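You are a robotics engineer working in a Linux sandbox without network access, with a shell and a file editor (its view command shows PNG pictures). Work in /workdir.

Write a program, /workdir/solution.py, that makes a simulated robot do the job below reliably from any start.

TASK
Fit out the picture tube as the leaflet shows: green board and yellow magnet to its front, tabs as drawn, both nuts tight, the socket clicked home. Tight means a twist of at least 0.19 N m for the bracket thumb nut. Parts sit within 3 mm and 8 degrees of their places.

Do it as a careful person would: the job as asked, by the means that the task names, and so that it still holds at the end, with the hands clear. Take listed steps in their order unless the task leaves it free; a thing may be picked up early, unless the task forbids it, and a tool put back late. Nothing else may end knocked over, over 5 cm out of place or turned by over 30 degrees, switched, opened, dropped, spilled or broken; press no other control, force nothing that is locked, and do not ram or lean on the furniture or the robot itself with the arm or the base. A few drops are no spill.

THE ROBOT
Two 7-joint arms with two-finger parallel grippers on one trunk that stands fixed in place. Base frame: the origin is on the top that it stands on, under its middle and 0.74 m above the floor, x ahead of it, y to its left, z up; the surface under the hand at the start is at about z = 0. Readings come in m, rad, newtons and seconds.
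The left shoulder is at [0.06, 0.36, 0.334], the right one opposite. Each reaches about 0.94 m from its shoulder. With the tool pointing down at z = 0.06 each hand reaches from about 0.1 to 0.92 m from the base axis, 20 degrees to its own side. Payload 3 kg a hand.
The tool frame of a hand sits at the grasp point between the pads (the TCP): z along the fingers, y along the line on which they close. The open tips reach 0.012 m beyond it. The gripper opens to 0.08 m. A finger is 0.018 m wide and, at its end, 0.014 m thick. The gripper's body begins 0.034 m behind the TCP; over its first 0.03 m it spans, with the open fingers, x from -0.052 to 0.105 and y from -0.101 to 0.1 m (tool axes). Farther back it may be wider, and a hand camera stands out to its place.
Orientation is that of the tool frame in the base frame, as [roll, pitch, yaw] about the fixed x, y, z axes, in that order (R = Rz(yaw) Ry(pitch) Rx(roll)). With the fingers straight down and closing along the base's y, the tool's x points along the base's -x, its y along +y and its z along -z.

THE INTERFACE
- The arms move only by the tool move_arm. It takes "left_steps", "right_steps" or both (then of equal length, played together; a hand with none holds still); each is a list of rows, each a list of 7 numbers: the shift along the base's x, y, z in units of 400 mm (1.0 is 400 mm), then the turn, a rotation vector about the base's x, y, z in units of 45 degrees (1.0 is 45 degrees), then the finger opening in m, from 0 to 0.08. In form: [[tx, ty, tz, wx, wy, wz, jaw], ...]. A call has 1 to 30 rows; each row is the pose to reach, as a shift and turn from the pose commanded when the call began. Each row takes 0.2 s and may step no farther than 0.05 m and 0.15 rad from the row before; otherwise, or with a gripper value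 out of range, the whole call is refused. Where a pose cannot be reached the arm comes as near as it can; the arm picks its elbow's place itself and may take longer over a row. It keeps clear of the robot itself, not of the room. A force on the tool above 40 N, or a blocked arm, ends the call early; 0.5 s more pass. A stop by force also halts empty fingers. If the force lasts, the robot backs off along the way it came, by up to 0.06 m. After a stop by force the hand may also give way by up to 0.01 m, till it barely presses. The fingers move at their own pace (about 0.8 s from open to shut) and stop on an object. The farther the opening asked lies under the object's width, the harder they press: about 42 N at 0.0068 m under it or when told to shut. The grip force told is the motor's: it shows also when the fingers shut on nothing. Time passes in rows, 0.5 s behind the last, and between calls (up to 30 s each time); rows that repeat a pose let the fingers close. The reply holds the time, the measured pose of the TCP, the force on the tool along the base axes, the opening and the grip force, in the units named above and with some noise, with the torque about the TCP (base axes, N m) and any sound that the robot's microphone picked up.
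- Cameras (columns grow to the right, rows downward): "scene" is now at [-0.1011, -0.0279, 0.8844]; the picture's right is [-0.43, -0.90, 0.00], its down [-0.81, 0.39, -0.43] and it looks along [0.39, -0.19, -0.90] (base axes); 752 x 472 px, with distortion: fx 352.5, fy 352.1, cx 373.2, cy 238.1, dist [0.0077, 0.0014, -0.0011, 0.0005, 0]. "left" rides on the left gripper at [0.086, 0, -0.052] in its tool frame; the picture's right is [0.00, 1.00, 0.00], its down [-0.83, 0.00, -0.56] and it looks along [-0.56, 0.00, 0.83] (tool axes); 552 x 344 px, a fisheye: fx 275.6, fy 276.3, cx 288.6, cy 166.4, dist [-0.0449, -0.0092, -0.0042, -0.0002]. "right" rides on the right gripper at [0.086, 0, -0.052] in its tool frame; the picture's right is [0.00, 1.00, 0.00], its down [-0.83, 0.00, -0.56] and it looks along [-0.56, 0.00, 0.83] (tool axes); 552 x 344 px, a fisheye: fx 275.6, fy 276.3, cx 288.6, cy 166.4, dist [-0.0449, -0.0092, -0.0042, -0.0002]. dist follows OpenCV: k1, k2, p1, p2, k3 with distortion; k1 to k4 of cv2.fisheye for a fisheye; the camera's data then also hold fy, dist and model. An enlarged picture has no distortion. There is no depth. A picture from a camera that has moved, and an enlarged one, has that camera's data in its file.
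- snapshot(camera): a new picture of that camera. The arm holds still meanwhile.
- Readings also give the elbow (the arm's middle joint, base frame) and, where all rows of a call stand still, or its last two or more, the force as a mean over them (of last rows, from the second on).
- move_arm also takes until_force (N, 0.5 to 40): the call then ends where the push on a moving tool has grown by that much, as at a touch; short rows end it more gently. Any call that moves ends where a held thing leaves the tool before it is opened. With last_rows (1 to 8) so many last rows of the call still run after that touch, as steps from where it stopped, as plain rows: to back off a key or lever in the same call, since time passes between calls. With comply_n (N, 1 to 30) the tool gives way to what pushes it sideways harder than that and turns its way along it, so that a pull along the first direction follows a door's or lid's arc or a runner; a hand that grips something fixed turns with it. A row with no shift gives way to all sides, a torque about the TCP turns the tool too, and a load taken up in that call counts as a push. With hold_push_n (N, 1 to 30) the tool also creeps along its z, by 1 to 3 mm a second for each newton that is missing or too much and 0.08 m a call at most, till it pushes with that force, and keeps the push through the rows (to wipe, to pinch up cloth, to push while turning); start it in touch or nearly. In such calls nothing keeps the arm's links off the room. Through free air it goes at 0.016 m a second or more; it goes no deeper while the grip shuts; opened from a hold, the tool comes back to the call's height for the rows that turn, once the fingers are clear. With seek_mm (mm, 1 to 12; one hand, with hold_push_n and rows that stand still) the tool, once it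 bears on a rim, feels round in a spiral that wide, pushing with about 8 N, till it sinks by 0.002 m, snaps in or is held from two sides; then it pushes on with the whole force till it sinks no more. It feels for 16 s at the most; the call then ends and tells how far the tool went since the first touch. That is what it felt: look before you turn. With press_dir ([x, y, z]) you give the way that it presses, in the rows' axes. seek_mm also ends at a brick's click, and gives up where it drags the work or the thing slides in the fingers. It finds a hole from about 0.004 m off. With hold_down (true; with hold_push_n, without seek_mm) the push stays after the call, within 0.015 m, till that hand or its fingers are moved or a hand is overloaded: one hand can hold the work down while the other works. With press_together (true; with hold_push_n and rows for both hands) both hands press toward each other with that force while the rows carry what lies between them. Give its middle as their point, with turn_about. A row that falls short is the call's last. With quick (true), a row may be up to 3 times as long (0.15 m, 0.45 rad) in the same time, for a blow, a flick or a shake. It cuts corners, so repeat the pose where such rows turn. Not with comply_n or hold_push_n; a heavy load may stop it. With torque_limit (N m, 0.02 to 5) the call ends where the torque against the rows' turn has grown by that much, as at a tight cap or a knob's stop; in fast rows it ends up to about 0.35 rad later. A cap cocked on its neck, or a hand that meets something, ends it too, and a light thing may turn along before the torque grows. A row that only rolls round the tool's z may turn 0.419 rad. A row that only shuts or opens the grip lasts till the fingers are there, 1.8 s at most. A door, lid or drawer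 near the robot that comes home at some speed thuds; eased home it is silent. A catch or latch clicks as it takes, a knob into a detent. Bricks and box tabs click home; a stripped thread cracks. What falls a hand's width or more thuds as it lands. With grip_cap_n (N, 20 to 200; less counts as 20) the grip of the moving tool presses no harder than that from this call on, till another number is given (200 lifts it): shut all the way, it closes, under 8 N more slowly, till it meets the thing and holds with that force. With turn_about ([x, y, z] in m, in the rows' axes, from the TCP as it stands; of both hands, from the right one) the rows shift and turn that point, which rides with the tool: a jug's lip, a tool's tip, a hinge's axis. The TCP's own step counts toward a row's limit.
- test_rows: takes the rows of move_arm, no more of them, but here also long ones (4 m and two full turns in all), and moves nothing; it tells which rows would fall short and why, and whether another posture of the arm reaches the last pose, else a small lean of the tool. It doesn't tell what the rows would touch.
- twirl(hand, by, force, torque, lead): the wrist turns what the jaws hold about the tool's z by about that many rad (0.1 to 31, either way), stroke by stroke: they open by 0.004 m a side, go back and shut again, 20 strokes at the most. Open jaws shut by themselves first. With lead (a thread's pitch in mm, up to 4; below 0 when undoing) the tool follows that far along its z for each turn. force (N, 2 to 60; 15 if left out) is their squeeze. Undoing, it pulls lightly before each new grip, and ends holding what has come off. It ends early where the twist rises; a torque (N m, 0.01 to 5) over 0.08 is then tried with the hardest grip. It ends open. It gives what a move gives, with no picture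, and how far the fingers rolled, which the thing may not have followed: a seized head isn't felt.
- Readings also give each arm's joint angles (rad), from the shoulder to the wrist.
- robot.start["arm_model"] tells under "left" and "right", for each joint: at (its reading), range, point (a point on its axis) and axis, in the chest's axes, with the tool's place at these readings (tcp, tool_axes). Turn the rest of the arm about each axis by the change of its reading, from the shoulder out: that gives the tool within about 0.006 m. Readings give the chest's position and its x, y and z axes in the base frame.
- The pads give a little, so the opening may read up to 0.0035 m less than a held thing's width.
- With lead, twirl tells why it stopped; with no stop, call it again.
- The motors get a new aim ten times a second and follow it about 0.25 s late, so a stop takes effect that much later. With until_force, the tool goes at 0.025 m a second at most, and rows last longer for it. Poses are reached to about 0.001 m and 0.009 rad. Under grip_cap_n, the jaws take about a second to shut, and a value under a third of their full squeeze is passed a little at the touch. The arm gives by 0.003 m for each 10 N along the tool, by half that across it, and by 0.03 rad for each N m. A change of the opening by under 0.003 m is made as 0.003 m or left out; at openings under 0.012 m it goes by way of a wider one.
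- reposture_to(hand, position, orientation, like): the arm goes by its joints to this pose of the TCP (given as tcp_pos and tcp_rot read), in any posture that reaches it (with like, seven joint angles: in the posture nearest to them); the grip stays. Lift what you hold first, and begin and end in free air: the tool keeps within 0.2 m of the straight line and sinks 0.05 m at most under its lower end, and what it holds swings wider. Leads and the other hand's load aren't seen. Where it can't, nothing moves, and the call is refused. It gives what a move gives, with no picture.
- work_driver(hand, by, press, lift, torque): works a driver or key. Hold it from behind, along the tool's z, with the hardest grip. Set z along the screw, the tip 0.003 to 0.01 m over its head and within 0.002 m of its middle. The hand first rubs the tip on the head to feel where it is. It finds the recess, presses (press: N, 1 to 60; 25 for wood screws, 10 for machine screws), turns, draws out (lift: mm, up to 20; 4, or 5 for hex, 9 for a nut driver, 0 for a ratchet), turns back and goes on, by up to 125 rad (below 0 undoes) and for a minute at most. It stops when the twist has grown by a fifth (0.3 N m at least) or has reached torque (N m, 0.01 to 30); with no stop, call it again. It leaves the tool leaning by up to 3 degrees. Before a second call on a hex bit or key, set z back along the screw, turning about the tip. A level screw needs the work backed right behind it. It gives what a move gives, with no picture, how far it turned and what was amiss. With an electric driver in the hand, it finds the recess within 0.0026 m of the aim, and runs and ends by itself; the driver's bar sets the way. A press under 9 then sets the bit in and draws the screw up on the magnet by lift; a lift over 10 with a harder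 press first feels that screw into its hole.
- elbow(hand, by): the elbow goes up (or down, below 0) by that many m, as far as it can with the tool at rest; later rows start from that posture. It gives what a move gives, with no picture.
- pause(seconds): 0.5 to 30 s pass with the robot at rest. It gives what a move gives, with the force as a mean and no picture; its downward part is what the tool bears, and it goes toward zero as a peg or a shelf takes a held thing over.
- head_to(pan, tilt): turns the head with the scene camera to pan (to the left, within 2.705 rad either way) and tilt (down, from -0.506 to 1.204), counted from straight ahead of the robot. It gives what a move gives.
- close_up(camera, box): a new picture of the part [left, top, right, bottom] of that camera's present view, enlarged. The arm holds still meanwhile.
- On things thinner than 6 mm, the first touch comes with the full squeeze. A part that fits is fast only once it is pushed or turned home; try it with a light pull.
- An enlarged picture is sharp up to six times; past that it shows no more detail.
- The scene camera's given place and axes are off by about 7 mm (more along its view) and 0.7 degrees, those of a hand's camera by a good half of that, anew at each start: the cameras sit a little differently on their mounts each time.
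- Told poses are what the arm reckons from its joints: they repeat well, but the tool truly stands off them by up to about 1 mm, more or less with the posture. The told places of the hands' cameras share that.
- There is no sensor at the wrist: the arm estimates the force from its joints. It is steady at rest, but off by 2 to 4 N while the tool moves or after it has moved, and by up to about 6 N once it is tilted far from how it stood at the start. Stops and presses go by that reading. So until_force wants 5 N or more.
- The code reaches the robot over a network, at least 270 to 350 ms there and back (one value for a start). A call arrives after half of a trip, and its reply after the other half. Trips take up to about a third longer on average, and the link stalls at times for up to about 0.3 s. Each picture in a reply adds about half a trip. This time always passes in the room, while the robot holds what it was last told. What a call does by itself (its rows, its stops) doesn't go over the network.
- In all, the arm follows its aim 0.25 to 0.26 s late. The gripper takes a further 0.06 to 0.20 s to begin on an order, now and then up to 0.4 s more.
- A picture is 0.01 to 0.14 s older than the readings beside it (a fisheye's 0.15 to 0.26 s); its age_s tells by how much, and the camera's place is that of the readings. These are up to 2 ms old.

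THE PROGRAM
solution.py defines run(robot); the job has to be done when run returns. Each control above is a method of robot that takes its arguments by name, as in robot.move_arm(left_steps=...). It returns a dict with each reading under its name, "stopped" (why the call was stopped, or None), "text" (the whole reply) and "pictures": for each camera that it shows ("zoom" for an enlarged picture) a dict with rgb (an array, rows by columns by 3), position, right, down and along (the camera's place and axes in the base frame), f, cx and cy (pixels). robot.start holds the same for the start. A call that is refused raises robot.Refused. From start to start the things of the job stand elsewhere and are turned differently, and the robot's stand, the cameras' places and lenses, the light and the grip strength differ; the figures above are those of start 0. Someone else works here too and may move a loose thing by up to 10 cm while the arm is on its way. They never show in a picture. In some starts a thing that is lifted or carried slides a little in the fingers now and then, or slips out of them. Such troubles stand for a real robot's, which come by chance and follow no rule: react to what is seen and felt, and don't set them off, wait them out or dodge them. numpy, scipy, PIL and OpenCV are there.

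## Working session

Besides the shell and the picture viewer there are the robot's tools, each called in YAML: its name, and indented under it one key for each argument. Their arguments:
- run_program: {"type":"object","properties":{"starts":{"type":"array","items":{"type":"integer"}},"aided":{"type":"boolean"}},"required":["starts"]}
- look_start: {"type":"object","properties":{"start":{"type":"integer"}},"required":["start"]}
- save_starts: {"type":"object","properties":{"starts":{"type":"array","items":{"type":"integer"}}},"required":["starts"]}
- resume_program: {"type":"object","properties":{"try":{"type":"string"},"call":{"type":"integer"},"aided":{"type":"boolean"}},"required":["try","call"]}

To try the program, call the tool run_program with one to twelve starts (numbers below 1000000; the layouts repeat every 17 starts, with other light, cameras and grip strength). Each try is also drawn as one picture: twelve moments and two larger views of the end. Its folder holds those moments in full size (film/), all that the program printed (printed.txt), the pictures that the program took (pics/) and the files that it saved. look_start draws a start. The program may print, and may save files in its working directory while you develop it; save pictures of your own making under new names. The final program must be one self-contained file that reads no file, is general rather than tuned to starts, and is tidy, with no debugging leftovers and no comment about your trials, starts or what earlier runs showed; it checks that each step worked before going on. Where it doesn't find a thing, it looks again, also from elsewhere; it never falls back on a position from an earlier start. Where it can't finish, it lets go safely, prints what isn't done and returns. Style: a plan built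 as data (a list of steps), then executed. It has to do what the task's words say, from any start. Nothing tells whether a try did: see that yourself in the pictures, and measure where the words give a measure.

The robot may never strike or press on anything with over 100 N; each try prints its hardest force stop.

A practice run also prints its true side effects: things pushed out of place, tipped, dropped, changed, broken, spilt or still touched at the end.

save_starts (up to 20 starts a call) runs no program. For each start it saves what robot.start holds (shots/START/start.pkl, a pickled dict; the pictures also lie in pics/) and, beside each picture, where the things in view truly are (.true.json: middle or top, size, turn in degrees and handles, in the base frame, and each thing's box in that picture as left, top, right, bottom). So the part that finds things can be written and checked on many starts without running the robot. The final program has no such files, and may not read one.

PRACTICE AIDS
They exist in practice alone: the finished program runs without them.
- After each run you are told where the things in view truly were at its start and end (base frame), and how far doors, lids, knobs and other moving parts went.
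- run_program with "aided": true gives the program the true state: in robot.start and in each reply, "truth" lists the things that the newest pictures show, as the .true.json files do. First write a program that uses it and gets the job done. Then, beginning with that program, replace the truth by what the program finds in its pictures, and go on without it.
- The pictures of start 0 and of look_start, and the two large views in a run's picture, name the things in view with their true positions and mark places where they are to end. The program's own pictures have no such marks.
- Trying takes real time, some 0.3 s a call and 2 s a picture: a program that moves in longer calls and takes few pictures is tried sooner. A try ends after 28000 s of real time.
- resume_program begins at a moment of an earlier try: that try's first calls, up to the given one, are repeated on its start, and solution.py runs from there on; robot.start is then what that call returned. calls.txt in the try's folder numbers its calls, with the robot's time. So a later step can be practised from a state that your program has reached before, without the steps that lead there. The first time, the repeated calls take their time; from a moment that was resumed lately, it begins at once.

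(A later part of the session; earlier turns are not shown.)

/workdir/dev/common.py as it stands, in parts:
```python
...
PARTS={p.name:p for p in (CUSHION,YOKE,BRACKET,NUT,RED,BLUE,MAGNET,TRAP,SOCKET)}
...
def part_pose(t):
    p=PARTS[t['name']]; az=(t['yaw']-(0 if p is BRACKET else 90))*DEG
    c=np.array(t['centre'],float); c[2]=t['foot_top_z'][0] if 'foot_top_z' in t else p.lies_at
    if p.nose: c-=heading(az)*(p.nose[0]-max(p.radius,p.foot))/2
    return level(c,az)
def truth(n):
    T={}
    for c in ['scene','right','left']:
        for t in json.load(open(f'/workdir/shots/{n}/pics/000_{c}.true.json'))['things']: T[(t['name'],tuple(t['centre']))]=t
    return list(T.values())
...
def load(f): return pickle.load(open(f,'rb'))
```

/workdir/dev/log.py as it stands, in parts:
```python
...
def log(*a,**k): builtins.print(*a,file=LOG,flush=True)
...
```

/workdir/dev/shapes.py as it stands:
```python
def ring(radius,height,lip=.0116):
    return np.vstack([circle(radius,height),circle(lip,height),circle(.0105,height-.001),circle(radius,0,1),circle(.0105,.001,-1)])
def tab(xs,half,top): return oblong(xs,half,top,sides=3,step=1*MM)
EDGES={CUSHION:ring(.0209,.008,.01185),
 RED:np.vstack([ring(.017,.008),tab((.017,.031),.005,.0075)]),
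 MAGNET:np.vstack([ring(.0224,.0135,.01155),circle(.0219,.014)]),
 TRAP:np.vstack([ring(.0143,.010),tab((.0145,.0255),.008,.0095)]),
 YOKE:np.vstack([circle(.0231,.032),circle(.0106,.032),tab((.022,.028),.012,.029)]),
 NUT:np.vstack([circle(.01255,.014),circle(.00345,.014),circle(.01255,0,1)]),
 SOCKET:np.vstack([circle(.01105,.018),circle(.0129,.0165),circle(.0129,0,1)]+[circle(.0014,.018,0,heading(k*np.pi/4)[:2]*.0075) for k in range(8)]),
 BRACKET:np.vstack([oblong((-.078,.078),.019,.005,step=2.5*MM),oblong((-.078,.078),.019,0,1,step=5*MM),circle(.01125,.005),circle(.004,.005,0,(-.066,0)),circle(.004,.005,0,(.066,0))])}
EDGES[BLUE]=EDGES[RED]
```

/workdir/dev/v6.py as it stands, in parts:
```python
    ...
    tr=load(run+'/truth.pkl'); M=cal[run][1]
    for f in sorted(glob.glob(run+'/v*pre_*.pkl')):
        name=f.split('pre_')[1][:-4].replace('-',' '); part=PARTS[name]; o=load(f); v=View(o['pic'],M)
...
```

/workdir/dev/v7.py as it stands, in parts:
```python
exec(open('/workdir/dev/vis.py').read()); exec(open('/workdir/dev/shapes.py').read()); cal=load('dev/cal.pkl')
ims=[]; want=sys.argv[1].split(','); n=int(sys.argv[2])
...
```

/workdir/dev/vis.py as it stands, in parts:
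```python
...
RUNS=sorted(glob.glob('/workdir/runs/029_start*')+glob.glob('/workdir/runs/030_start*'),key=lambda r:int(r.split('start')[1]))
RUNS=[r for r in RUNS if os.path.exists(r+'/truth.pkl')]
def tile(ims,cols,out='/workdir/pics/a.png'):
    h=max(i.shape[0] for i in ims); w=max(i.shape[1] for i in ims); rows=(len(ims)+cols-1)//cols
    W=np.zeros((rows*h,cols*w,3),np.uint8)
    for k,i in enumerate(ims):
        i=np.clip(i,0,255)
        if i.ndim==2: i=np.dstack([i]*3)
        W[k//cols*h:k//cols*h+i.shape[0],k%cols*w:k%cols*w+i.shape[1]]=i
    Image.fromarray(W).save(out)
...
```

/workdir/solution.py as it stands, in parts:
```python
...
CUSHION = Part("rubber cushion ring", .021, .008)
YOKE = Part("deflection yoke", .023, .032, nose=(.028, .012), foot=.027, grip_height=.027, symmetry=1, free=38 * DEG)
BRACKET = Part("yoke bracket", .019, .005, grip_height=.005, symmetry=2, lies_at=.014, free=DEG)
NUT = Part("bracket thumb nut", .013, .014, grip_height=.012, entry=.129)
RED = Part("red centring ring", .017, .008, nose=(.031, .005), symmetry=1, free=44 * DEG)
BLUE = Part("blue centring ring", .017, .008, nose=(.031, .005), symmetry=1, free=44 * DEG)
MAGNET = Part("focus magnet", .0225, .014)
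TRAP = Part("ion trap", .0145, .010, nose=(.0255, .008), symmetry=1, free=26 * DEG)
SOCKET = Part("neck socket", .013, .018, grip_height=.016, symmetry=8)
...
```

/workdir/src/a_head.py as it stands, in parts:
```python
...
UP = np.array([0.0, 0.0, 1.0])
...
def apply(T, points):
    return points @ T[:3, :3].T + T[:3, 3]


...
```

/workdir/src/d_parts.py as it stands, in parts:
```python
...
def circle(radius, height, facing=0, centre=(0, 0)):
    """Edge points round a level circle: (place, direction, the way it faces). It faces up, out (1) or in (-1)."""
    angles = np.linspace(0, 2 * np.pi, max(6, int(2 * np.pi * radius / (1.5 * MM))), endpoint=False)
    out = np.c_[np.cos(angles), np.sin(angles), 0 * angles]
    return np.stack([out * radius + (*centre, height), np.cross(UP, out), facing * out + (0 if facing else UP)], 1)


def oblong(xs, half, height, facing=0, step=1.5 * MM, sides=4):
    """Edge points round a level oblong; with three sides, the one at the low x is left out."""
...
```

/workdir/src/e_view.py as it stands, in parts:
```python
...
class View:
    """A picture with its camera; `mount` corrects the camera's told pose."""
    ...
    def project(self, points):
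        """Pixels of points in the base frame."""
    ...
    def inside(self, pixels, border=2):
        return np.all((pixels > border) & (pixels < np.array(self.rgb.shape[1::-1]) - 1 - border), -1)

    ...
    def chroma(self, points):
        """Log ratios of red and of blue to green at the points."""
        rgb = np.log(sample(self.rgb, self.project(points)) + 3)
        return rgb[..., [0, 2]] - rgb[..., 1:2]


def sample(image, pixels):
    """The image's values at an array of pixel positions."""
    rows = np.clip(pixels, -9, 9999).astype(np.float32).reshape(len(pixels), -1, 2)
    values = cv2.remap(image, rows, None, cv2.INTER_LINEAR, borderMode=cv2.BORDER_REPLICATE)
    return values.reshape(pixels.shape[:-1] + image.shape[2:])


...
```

View /workdir/pics/a.png

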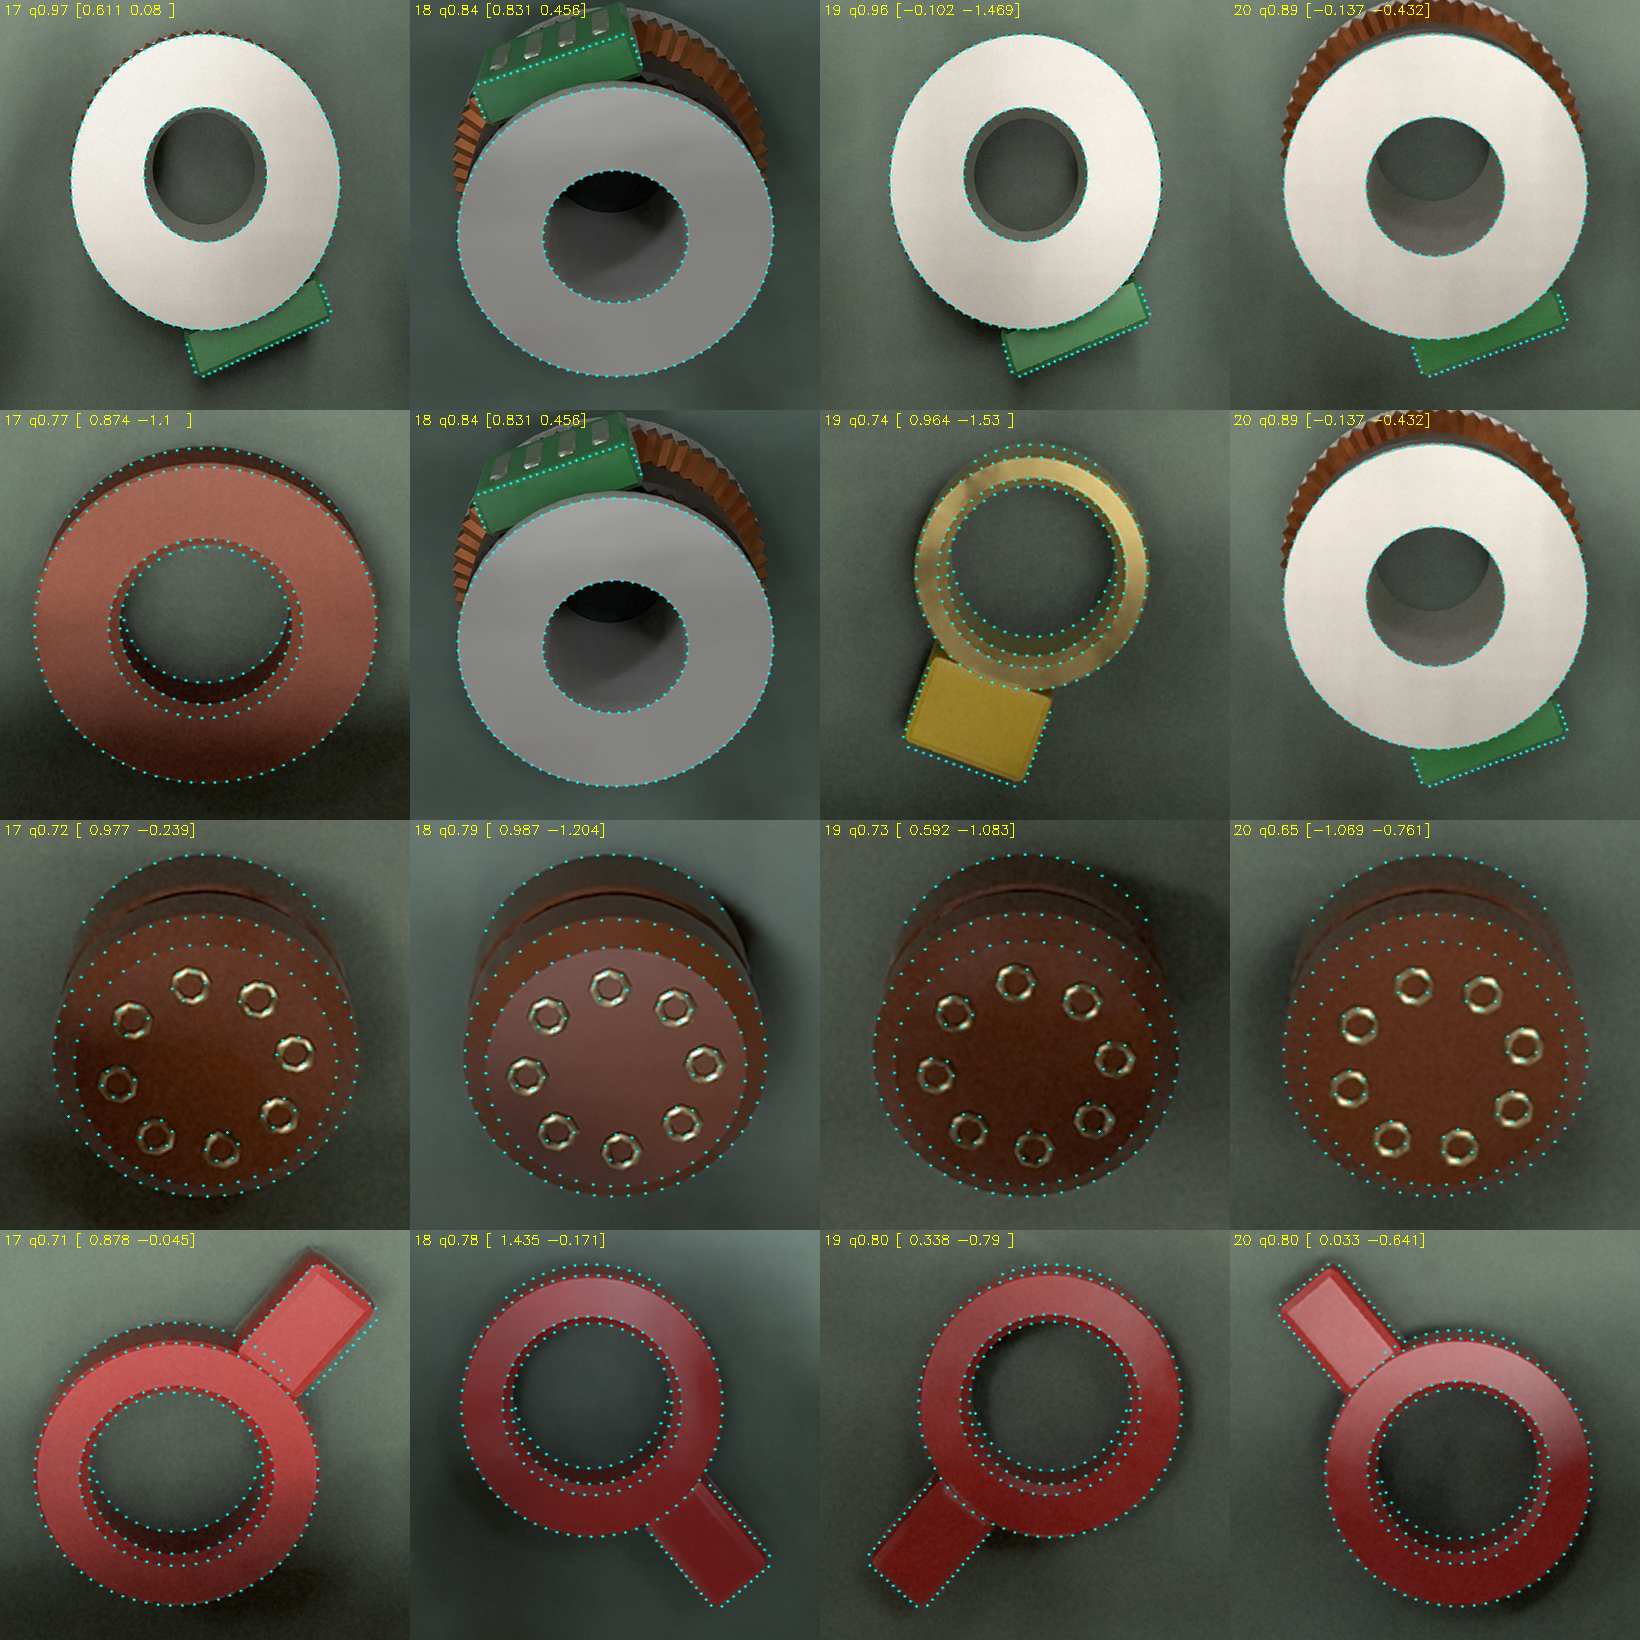

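```bash
cd /workdir; sed -i 's/tab((.0145,.0255),.008,.0095)/tab((.0145,.0251),.0079,.0095)/; s/\[circle(.0014,.018,0,heading(k\*np.pi\/4)\[:2\]\*.0075) for k in range(8)\]/[circle(r,.018,0,heading(k*np.pi\/4)[:2]*.0075) for k in range(8) for r in (.0008,.0016)]/' dev/shapes.py
cat > dev/v8.py <<'EOF'
exec(open('/workdir/dev/vis.py').read()); exec(open('/workdir/dev/shapes.py').read()); cal=load('dev/cal.pkl')
import matplotlib; matplotlib.use('Agg'); import matplotlib.pyplot as plt
EOF
python3 dev/v8.py 2>&1 | tail -1
cat > dev/v8.py <<'EOF'
exec(open('/workdir/dev/vis.py').read()); exec(open('/workdir/dev/shapes.py').read()); cal=load('dev/cal.pkl')
FACE={CUSHION:.0165,RED:.0143,BLUE:.0143,MAGNET:.017,TRAP:.013,YOKE:.017,NUT:.008,SOCKET:.0045}
acc={}
for run in RUNS:
    tr=load(run+'/truth.pkl'); M=cal[run][1]
    V=[View(load(f)['pic'],M) for f in sorted(glob.glob(run+'/v*tile?.pkl'))]
    c=np.concatenate([(lambda l:l[...,[0,2]]-l[...,1:2])(np.log(cv2.blur(v.rgb,(3,3))+3))[::3,::3].reshape(-1,2) for v in V])
    b=np.median(c[c[:,0]<np.median(c[:,0])+0.05],0); near=c[np.linalg.norm(c-b,axis=1)<0.15]; b=np.median(near,0)
    white=np.median(V[1].chroma(np.array([[0.06+0.05*np.cos(a),-0.36+0.05*np.sin(a),0.12] for a in np.linspace(-1,1,20)])),0)
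    print(run[-2:],'bench',b,'sd',near.std(0),'white',white,'rel',white-b,'G',np.median(V[2].rgb[...,1]))
    def add(key,v,P):
        if v.inside(v.project(P),20).all(): acc.setdefault(key,[]).append(np.r_[np.median(v.chroma(P),0)-b,np.median(sample(v.rgb,v.project(P))[:,1])])
    def look(kind,v,t):
        part=PARTS[t['name']]; T=part_pose(t)
        add((part.name,kind),v,apply(T,circle(FACE[part],part.height)[:,0] if part is not BRACKET else oblong((-.055,.055),.015,.005)[:,0]))
        if part.nose: add((part.name+' nose',kind),v,apply(T,np.array([[part.nose[0]-.003,y,part.height-(.003 if part is YOKE else 0)] for y in np.linspace(-1,1,5)*part.nose[1]*.6])))
    for t in tr.values():
        if t['name'] in PARTS:
            for v in V:
                if abs(v.T[1,3]-t['centre'][1])<0.11 and t['centre'][0]<0.43: look('tile',v,t)
    for v in V:
        if abs(v.T[1,3]-cal[run][0][1,3])<0.11:
            add(('spot','tile'),v,apply(cal[run][0],np.array([[.037,y,.045] for y in (-.002,0,.002)]))); add(('stand','tile'),v,apply(cal[run][0],oblong((-.053,.053),.073,.008)[:,0]))
    for f in sorted(glob.glob(run+'/v*pre_*.pkl')):
        name=f.split('pre_')[1][:-4].replace('-',' '); o=load(f); v=View(o['pic'],M)
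        t=min([t for t in o['truth'] if t['name']==name] or [None],key=lambda t:0 if t is None else np.linalg.norm(t['centre']-o['T'][:3,3]))
        if t: look('pre',v,t)
np.set_printoptions(precision=2)
for k in sorted(acc):
    a=np.array(acc[k]); print('%-28s %-4s n%2d'%(*k,len(a)),'r',np.percentile(a[:,0],[0,10,50,90,100]),'b',np.percentile(a[:,1],[0,10,50,90,100]),'G',np.percentile(a[:,2],[0,50,100]).round())
EOF
python3 dev/v8.py
```

```text
ModuleNotFoundError: No module named 'matplotlib'
17 bench [-0.146 -0.161] sd [0.022 0.013] white [ 0.007 -0.064] rel [0.154 0.096] G 95.0
18 bench [-0.206 -0.089] sd [0.022 0.013] white [-0.042 -0.005] rel [0.164 0.084] G 116.0
19 bench [-0.142 -0.166] sd [0.022 0.013] white [ 0.007 -0.068] rel [0.15  0.098] G 106.0
20 bench [-0.139 -0.155] sd [0.021 0.013] white [ 0.015 -0.07 ] rel [0.154 0.086] G 111.0
21 bench [-0.169 -0.098] sd [0.025 0.014] white [-0.009 -0.   ] rel [0.161 0.098] G 122.0
22 bench [-0.166 -0.142] sd [0.025 0.015] white [-0.016 -0.041] rel [0.15  0.101] G 119.0
23 bench [-0.169 -0.177] sd [0.023 0.014] white [-0.015 -0.085] rel [0.154 0.092] G 147.0
24 bench [-0.213 -0.113] sd [0.025 0.016] white [-0.057 -0.02 ] rel [0.156 0.092] G 109.0
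25 bench [-0.177 -0.149] sd [0.023 0.014] white [-0.021 -0.058] rel [0.156 0.092] G 130.0
26 bench [-0.174 -0.127] sd [0.024 0.014] white [-0.021 -0.034] rel [0.153 0.093] G 102.0
27 bench [-0.113 -0.213] sd [0.023 0.013] white [ 0.039 -0.107] rel [0.152 0.106] G 116.0
28 bench [-0.15  -0.186] sd [0.022 0.013] white [ 0.006 -0.082] rel [0.155 0.104] G 117.0
29 bench [-0.185 -0.168] sd [0.023 0.013] white [-0.027 -0.092] rel [0.159 0.076] G 119.0
30 bench [-0.183 -0.149] sd [0.022 0.014] white [-0.027 -0.066] rel [0.155 0.083] G 110.0
33 bench [-0.155 -0.17 ] sd [0.025 0.016] white [-0.006 -0.086] rel [0.15  0.084] G 117.0
blue centring ring           pre  n15 r [-0.48 -0.4  -0.19 -0.11 -0.08] b [0.62 0.65 0.72 0.8  0.84] G [ 46.  68. 112.]
blue centring ring           tile n14 r [-0.25 -0.22 -0.14 -0.02 -0.  ] b [0.48 0.52 0.63 0.72 0.75] G [ 68. 109. 141.]
blue centring ring nose      pre  n15 r [-0.47 -0.47 -0.4  -0.02  0.  ] b [0.5  0.53 0.79 0.83 0.84] G [ 37.  62. 166.]
blue centring ring nose      tile n14 r [-0.24 -0.2  -0.16 -0.04 -0.02] b [0.19 0.51 0.64 0.71 0.73] G [ 57.  99. 135.]
bracket thumb nut            pre  n23 r [0.2  0.28 0.32 0.36 0.39] b [-0.55 -0.51 -0.42 -0.37 -0.26] G [ 50.  99. 245.]
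bracket thumb nut            tile n30 r [0.11 0.16 0.18 0.3  0.34] b [-0.44 -0.39 -0.09  0.17  0.21] G [102. 249. 255.]
deflection yoke              pre  n12 r [0.18 0.18 0.18 0.2  0.21] b [0.06 0.07 0.09 0.1  0.13] G [112. 201. 227.]
deflection yoke              tile n15 r [0.16 0.17 0.19 0.19 0.2 ] b [0.08 0.08 0.1  0.15 0.18] G [167. 218. 255.]
deflection yoke nose         pre  n12 r [-0.73 -0.56 -0.32 -0.08  0.16] b [-0.61 -0.49 -0.28 -0.06  0.07] G [ 27.  94. 179.]
deflection yoke nose         tile n15 r [-0.38 -0.34 -0.19  0.07  0.13] b [-0.34 -0.3  -0.17  0.01  0.05] G [ 91. 149. 220.]
focus magnet                 pre  n15 r [0.14 0.16 0.16 0.18 0.19] b [0.07 0.1  0.11 0.12 0.16] G [ 44.  73. 254.]
focus magnet                 tile n16 r [0.14 0.15 0.16 0.17 0.22] b [0.1  0.11 0.13 0.18 0.18] G [158. 242. 255.]
ion trap                     pre  n14 r [0.18 0.22 0.3  0.31 0.33] b [-0.44 -0.43 -0.4  -0.29  0.05] G [ 76. 124. 237.]
ion trap                     tile n15 r [0.14 0.17 0.19 0.27 0.29] b [-0.34 -0.3  -0.17  0.07  0.08] G [ 90. 197. 255.]
ion trap nose                pre  n14 r [0.27 0.32 0.36 0.39 0.42] b [-2.12 -1.72 -1.12 -0.65 -0.38] G [ 66. 131. 219.]
ion trap nose                tile n15 r [0.25 0.27 0.31 0.34 0.34] b [-0.97 -0.93 -0.62 -0.38 -0.27] G [149. 188. 225.]
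neck socket                  pre  n15 r [0.49 0.53 0.66 0.93 0.98] b [-0.63 -0.5  -0.1   0.01  0.04] G [17. 48. 92.]
neck socket                  tile n14 r [0.28 0.42 0.69 0.75 0.78] b [-0.36 -0.29 -0.17  0.05  0.11] G [ 44.  49. 162.]
red centring ring            pre  n14 r [0.94 1.03 1.22 1.48 1.68] b [0.   0.04 0.1  0.12 0.13] G [24. 44. 72.]
red centring ring            tile n15 r [0.58 0.71 1.08 1.23 1.34] b [0.07 0.09 0.11 0.13 0.14] G [ 45.  68. 145.]
red centring ring nose       pre  n14 r [0.73 0.77 1.31 1.72 1.82] b [-0.16 -0.09  0.03  0.13  0.14] G [12. 27. 96.]
red centring ring nose       tile n15 r [0.64 0.7  0.99 1.26 1.32] b [0.04 0.07 0.11 0.14 0.15] G [ 45.  66. 144.]
rubber cushion ring          pre  n15 r [0.63 0.71 0.73 0.78 0.83] b [-0.18 -0.11 -0.08 -0.05  0.02] G [43. 65. 76.]
rubber cushion ring          tile n14 r [0.68 0.69 0.72 0.74 0.76] b [-0.09 -0.08 -0.06 -0.04 -0.04] G [ 61.  86. 106.]
spot                         tile n15 r [0.94 1.15 1.28 1.34 1.44] b [0.14 0.17 0.21 0.24 0.26] G [31. 37. 47.]
stand                        tile n15 r [0.19 0.19 0.19 0.2  0.2 ] b [0.04 0.04 0.04 0.05 0.05] G [145. 175. 221.]
yoke bracket                 pre  n14 r [0.15 0.15 0.16 0.17 0.21] b [0.11 0.13 0.15 0.16 0.18] G [208. 241. 254.]
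yoke bracket                 tile n17 r [0.11 0.14 0.17 0.19 0.22] b [0.08 0.1  0.16 0.18 0.21] G [171. 252. 255.]
```

```bash
cd /workdir; cat > src/f_scene.py <<'EOF'

# ---------------------------------------------------------------- reading the scene

def chroma_of(rgb):
    """Log ratios of red and of blue to green."""
    logs = np.log(rgb + 3)
    return logs[..., [0, 2]] - logs[..., 1:2]


def bench_chroma(views):
    """The chroma of the green bench: the commonest one among the greener pixels."""
    pixels = np.concatenate([chroma_of(cv2.blur(v.rgb, (3, 3)))[::3, ::3].reshape(-1, 2) for v in views])
    pixels = pixels[pixels[:, 0] < np.percentile(pixels[:, 0], 30)]
    return np.median(pixels, 0) + (.012, 0)


def within(chroma, colour):
    return np.all((chroma > np.array(colour)[:, 0]) & (chroma < np.array(colour)[:, 1]), -1)


BENCH = ((-.09, .085), (-.075, .055))


class Relief:
    """Whatever stands on the bench: the room that no line of sight to bare bench has passed through."""
    STEP, LOW, HIGH = .005, np.array([-.03, -1.1, 0]), np.array([.76, .5, .4])
    CEILING = .28

    def __init__(self, views, bench):
        xs, ys, self.zs = (np.arange(a, b, self.STEP) for a, b in zip(self.LOW, self.HIGH))
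        self.floor = np.stack(np.meshgrid(xs, ys, [0], indexing="ij"), -1)[:, :, 0]
        self.centre, self.radius, self.top = (self.LOW + self.HIGH)[:2] / 2, 1, self.CEILING + .02
        bare = [(v, self.bare(v, bench)) for v in views]
        self.heights = np.zeros(self.floor.shape[:2])
        taken = ~self.clear(bare, self.floor)
        for z in self.zs[self.zs <= self.CEILING]:
            column = self.heights[taken]
            column[~self.clear(bare, self.floor[taken] + UP * z)] = z + self.STEP
            self.heights[taken] = column

    @staticmethod
    def bare(view, bench):
        """The pixels that show bare bench."""
        rgb = cv2.blur(view.rgb, (3, 3))
        green = np.uint8(within(chroma_of(rgb) - bench, BENCH) & (rgb[..., 1] > 20))
        green = cv2.morphologyEx(green, cv2.MORPH_OPEN, np.ones((4, 4)))
        _, labels, stats, _ = cv2.connectedComponentsWithStats(green, connectivity=4)
        return green * (stats[:, cv2.CC_STAT_AREA] > 600)[labels]

    @staticmethod
    def clear(bare, points):
        seen = np.zeros(points.shape[:-1], bool)
        for view, mask in bare:
            pixels = view.project(points[~seen])
            inside = view.inside(pixels)
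            inside[inside] = mask[tuple(np.rint(pixels[inside]).astype(int).T[::-1])]
            seen[~seen] = inside
        return seen
EOF
cat > dev/v9.py <<'EOF'
exec(open('/workdir/dev/vis.py').read()); cal=load('dev/cal.pkl'); ims=[]
for run in [RUNS[int(k)] for k in sys.argv[1:]]:
    M=cal[run][1]; V=[View(load(f)['pic'],M) for f in sorted(glob.glob(run+'/v*survey?.pkl')+glob.glob(run+'/v*tile?.pkl'))]
    b=bench_chroma([v for v in V if v.bend is None]); t=time.time(); R=Relief(V,b); print(run,b,time.time()-t)
    im=cv2.applyColorMap(np.uint8(np.clip(R.heights/0.29*255,0,255)),cv2.COLORMAP_TURBO)[::-1,::-1,::-1]*(R.heights[::-1,::-1,None]>0)
    ims.append(cv2.resize(im,None,fx=2.5,fy=2.5,interpolation=cv2.INTER_NEAREST))
for v in [v for v in V if v.bend is not None][:6:2]+[V[-1]]: ims.append(cv2.resize(v.rgb*(1-0.75*Relief.bare(v,b)[...,None]),(634,395)))
tile(ims,2)
EOF
python3 dev/v9.py 0 1 2 4
```

```text
/workdir/runs/029_start17 [-0.148 -0.165] 1.3390257358551025
/workdir/runs/029_start18 [-0.204 -0.092] 1.1857683658599854
/workdir/runs/029_start19 [-0.142 -0.17 ] 1.4838523864746094
/workdir/runs/030_start21 [-0.168 -0.101] 1.411130666732788
```

View /workdir/pics/a.png

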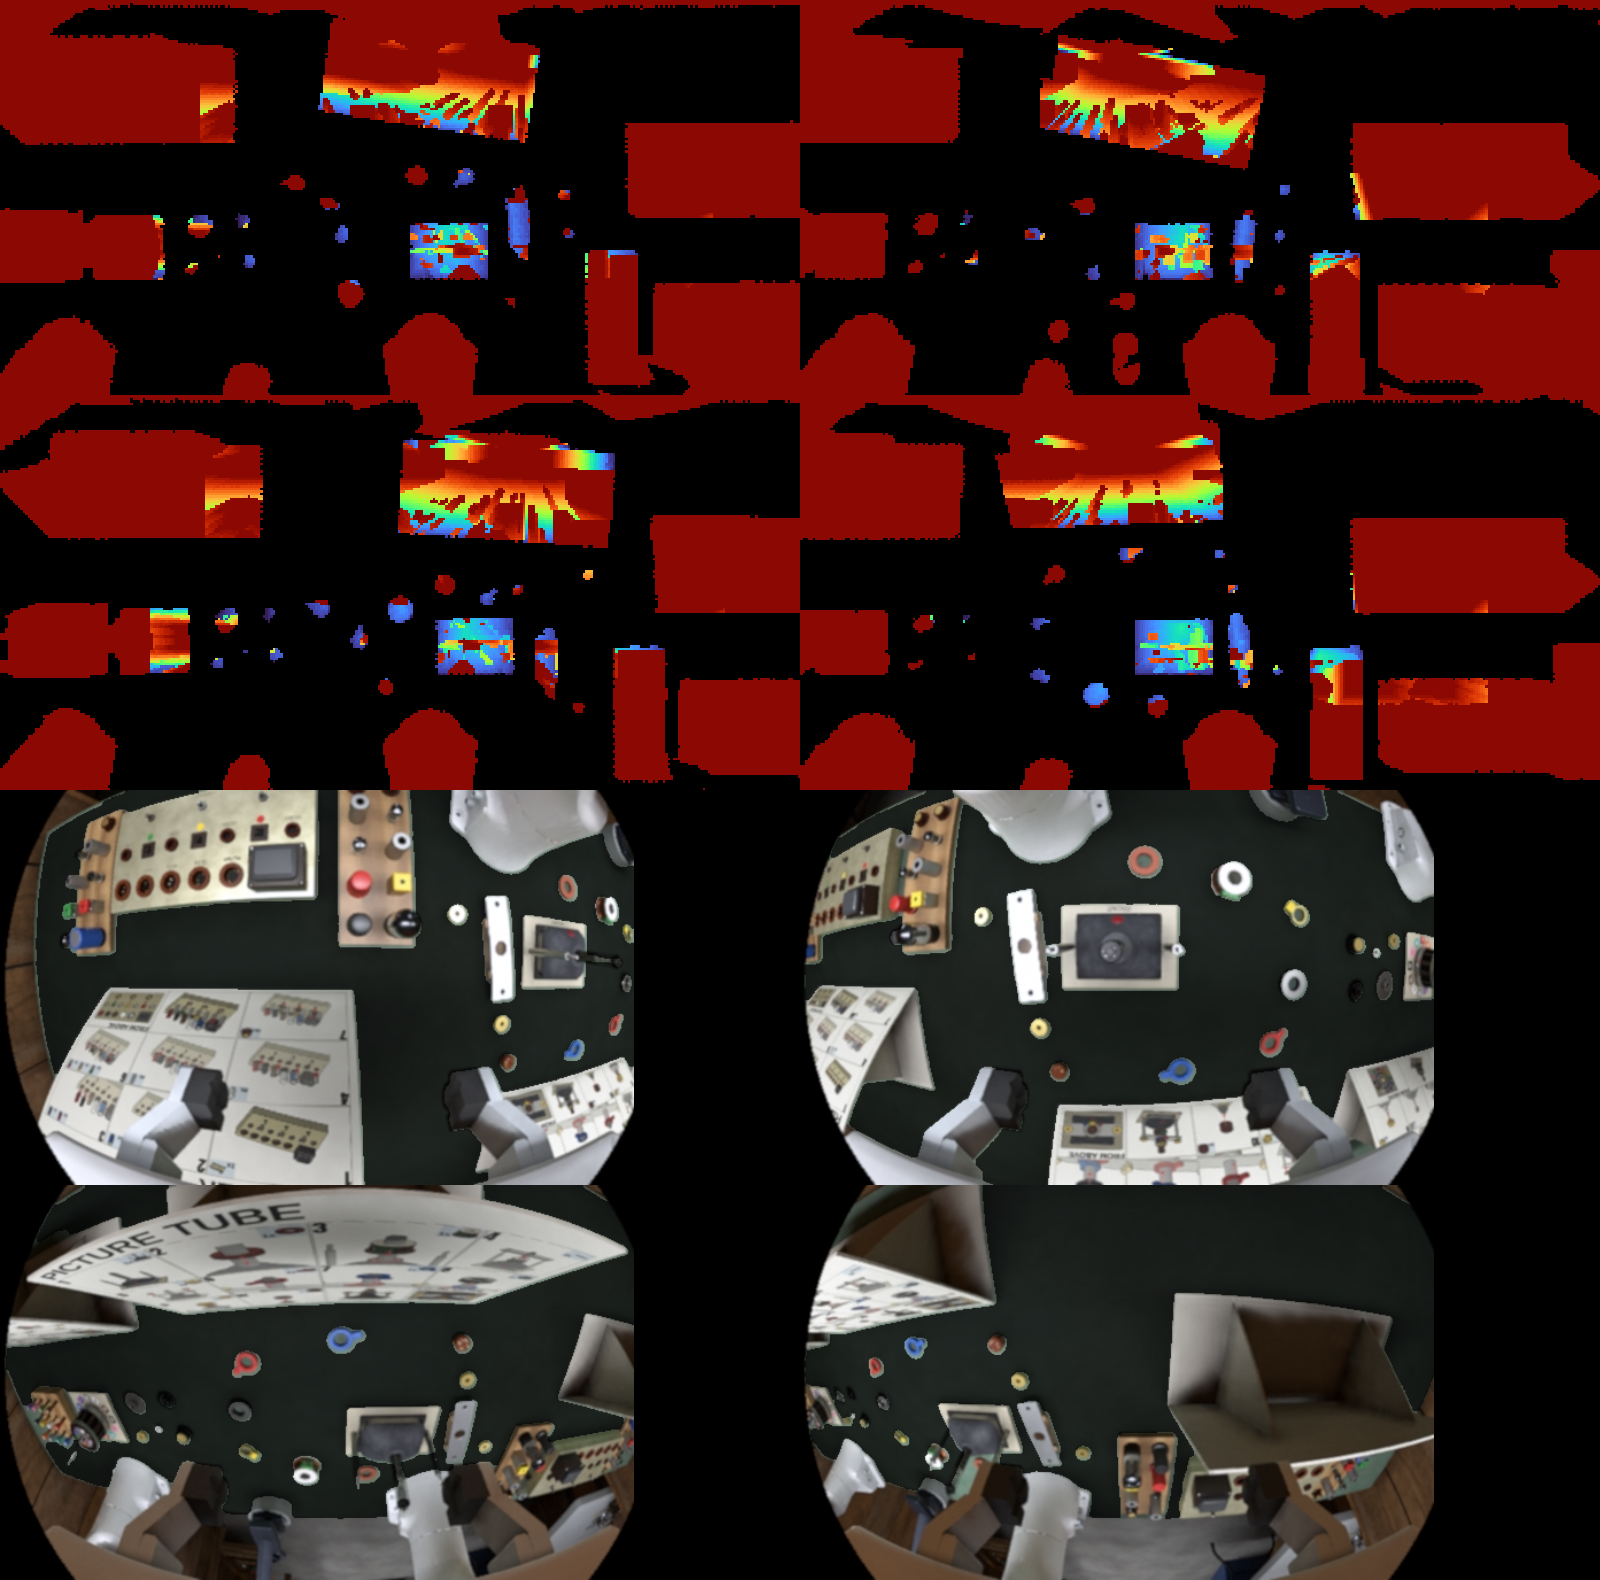

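```bash
cd /workdir; python3 - <<'EOF'
s=open('src/f_scene.py').read()
a=s.index("        self.heights = np.zeros"); b=s.index("    @staticmethod\n    def bare")
s=s[:a]+'''        taken = ~self.clear(bare, self.floor)
        full = np.zeros(taken.shape + (int(self.CEILING / self.STEP),), bool)
        full[taken] = ~self.clear(bare, self.floor[taken][:, None] + UP * self.zs[:full.shape[2], None])
        labels, _ = ndimage.label(full)
        standing = np.isin(labels, labels[taken, 0])
        self.heights = (standing * np.arange(1, full.shape[2] + 1)).max(-1) * self.STEP
        patches, n = ndimage.label(taken)
        width = 2 * self.STEP * ndimage.maximum(ndimage.distance_transform_edt(taken), patches, np.arange(n + 1))
        self.heights = np.minimum(self.heights, 1.45 * width[patches])

'''+s[b:]
open('src/f_scene.py','w').write(s)
EOF
sed -i '/Relief.bare/d' dev/v9.py; python3 dev/v9.py 0 1 2 4 5 8
```

```text
/workdir/runs/029_start17 [-0.148 -0.165] 1.49241304397583
/workdir/runs/029_start18 [-0.204 -0.092] 1.8188049793243408
/workdir/runs/029_start19 [-0.142 -0.17 ] 1.7322955131530762
/workdir/runs/030_start21 [-0.168 -0.101] 1.7669599056243896
/workdir/runs/030_start22 [-0.166 -0.146] 1.3780996799468994
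/workdir/runs/030_start25 [-0.175 -0.152] 1.7877719402313232
```

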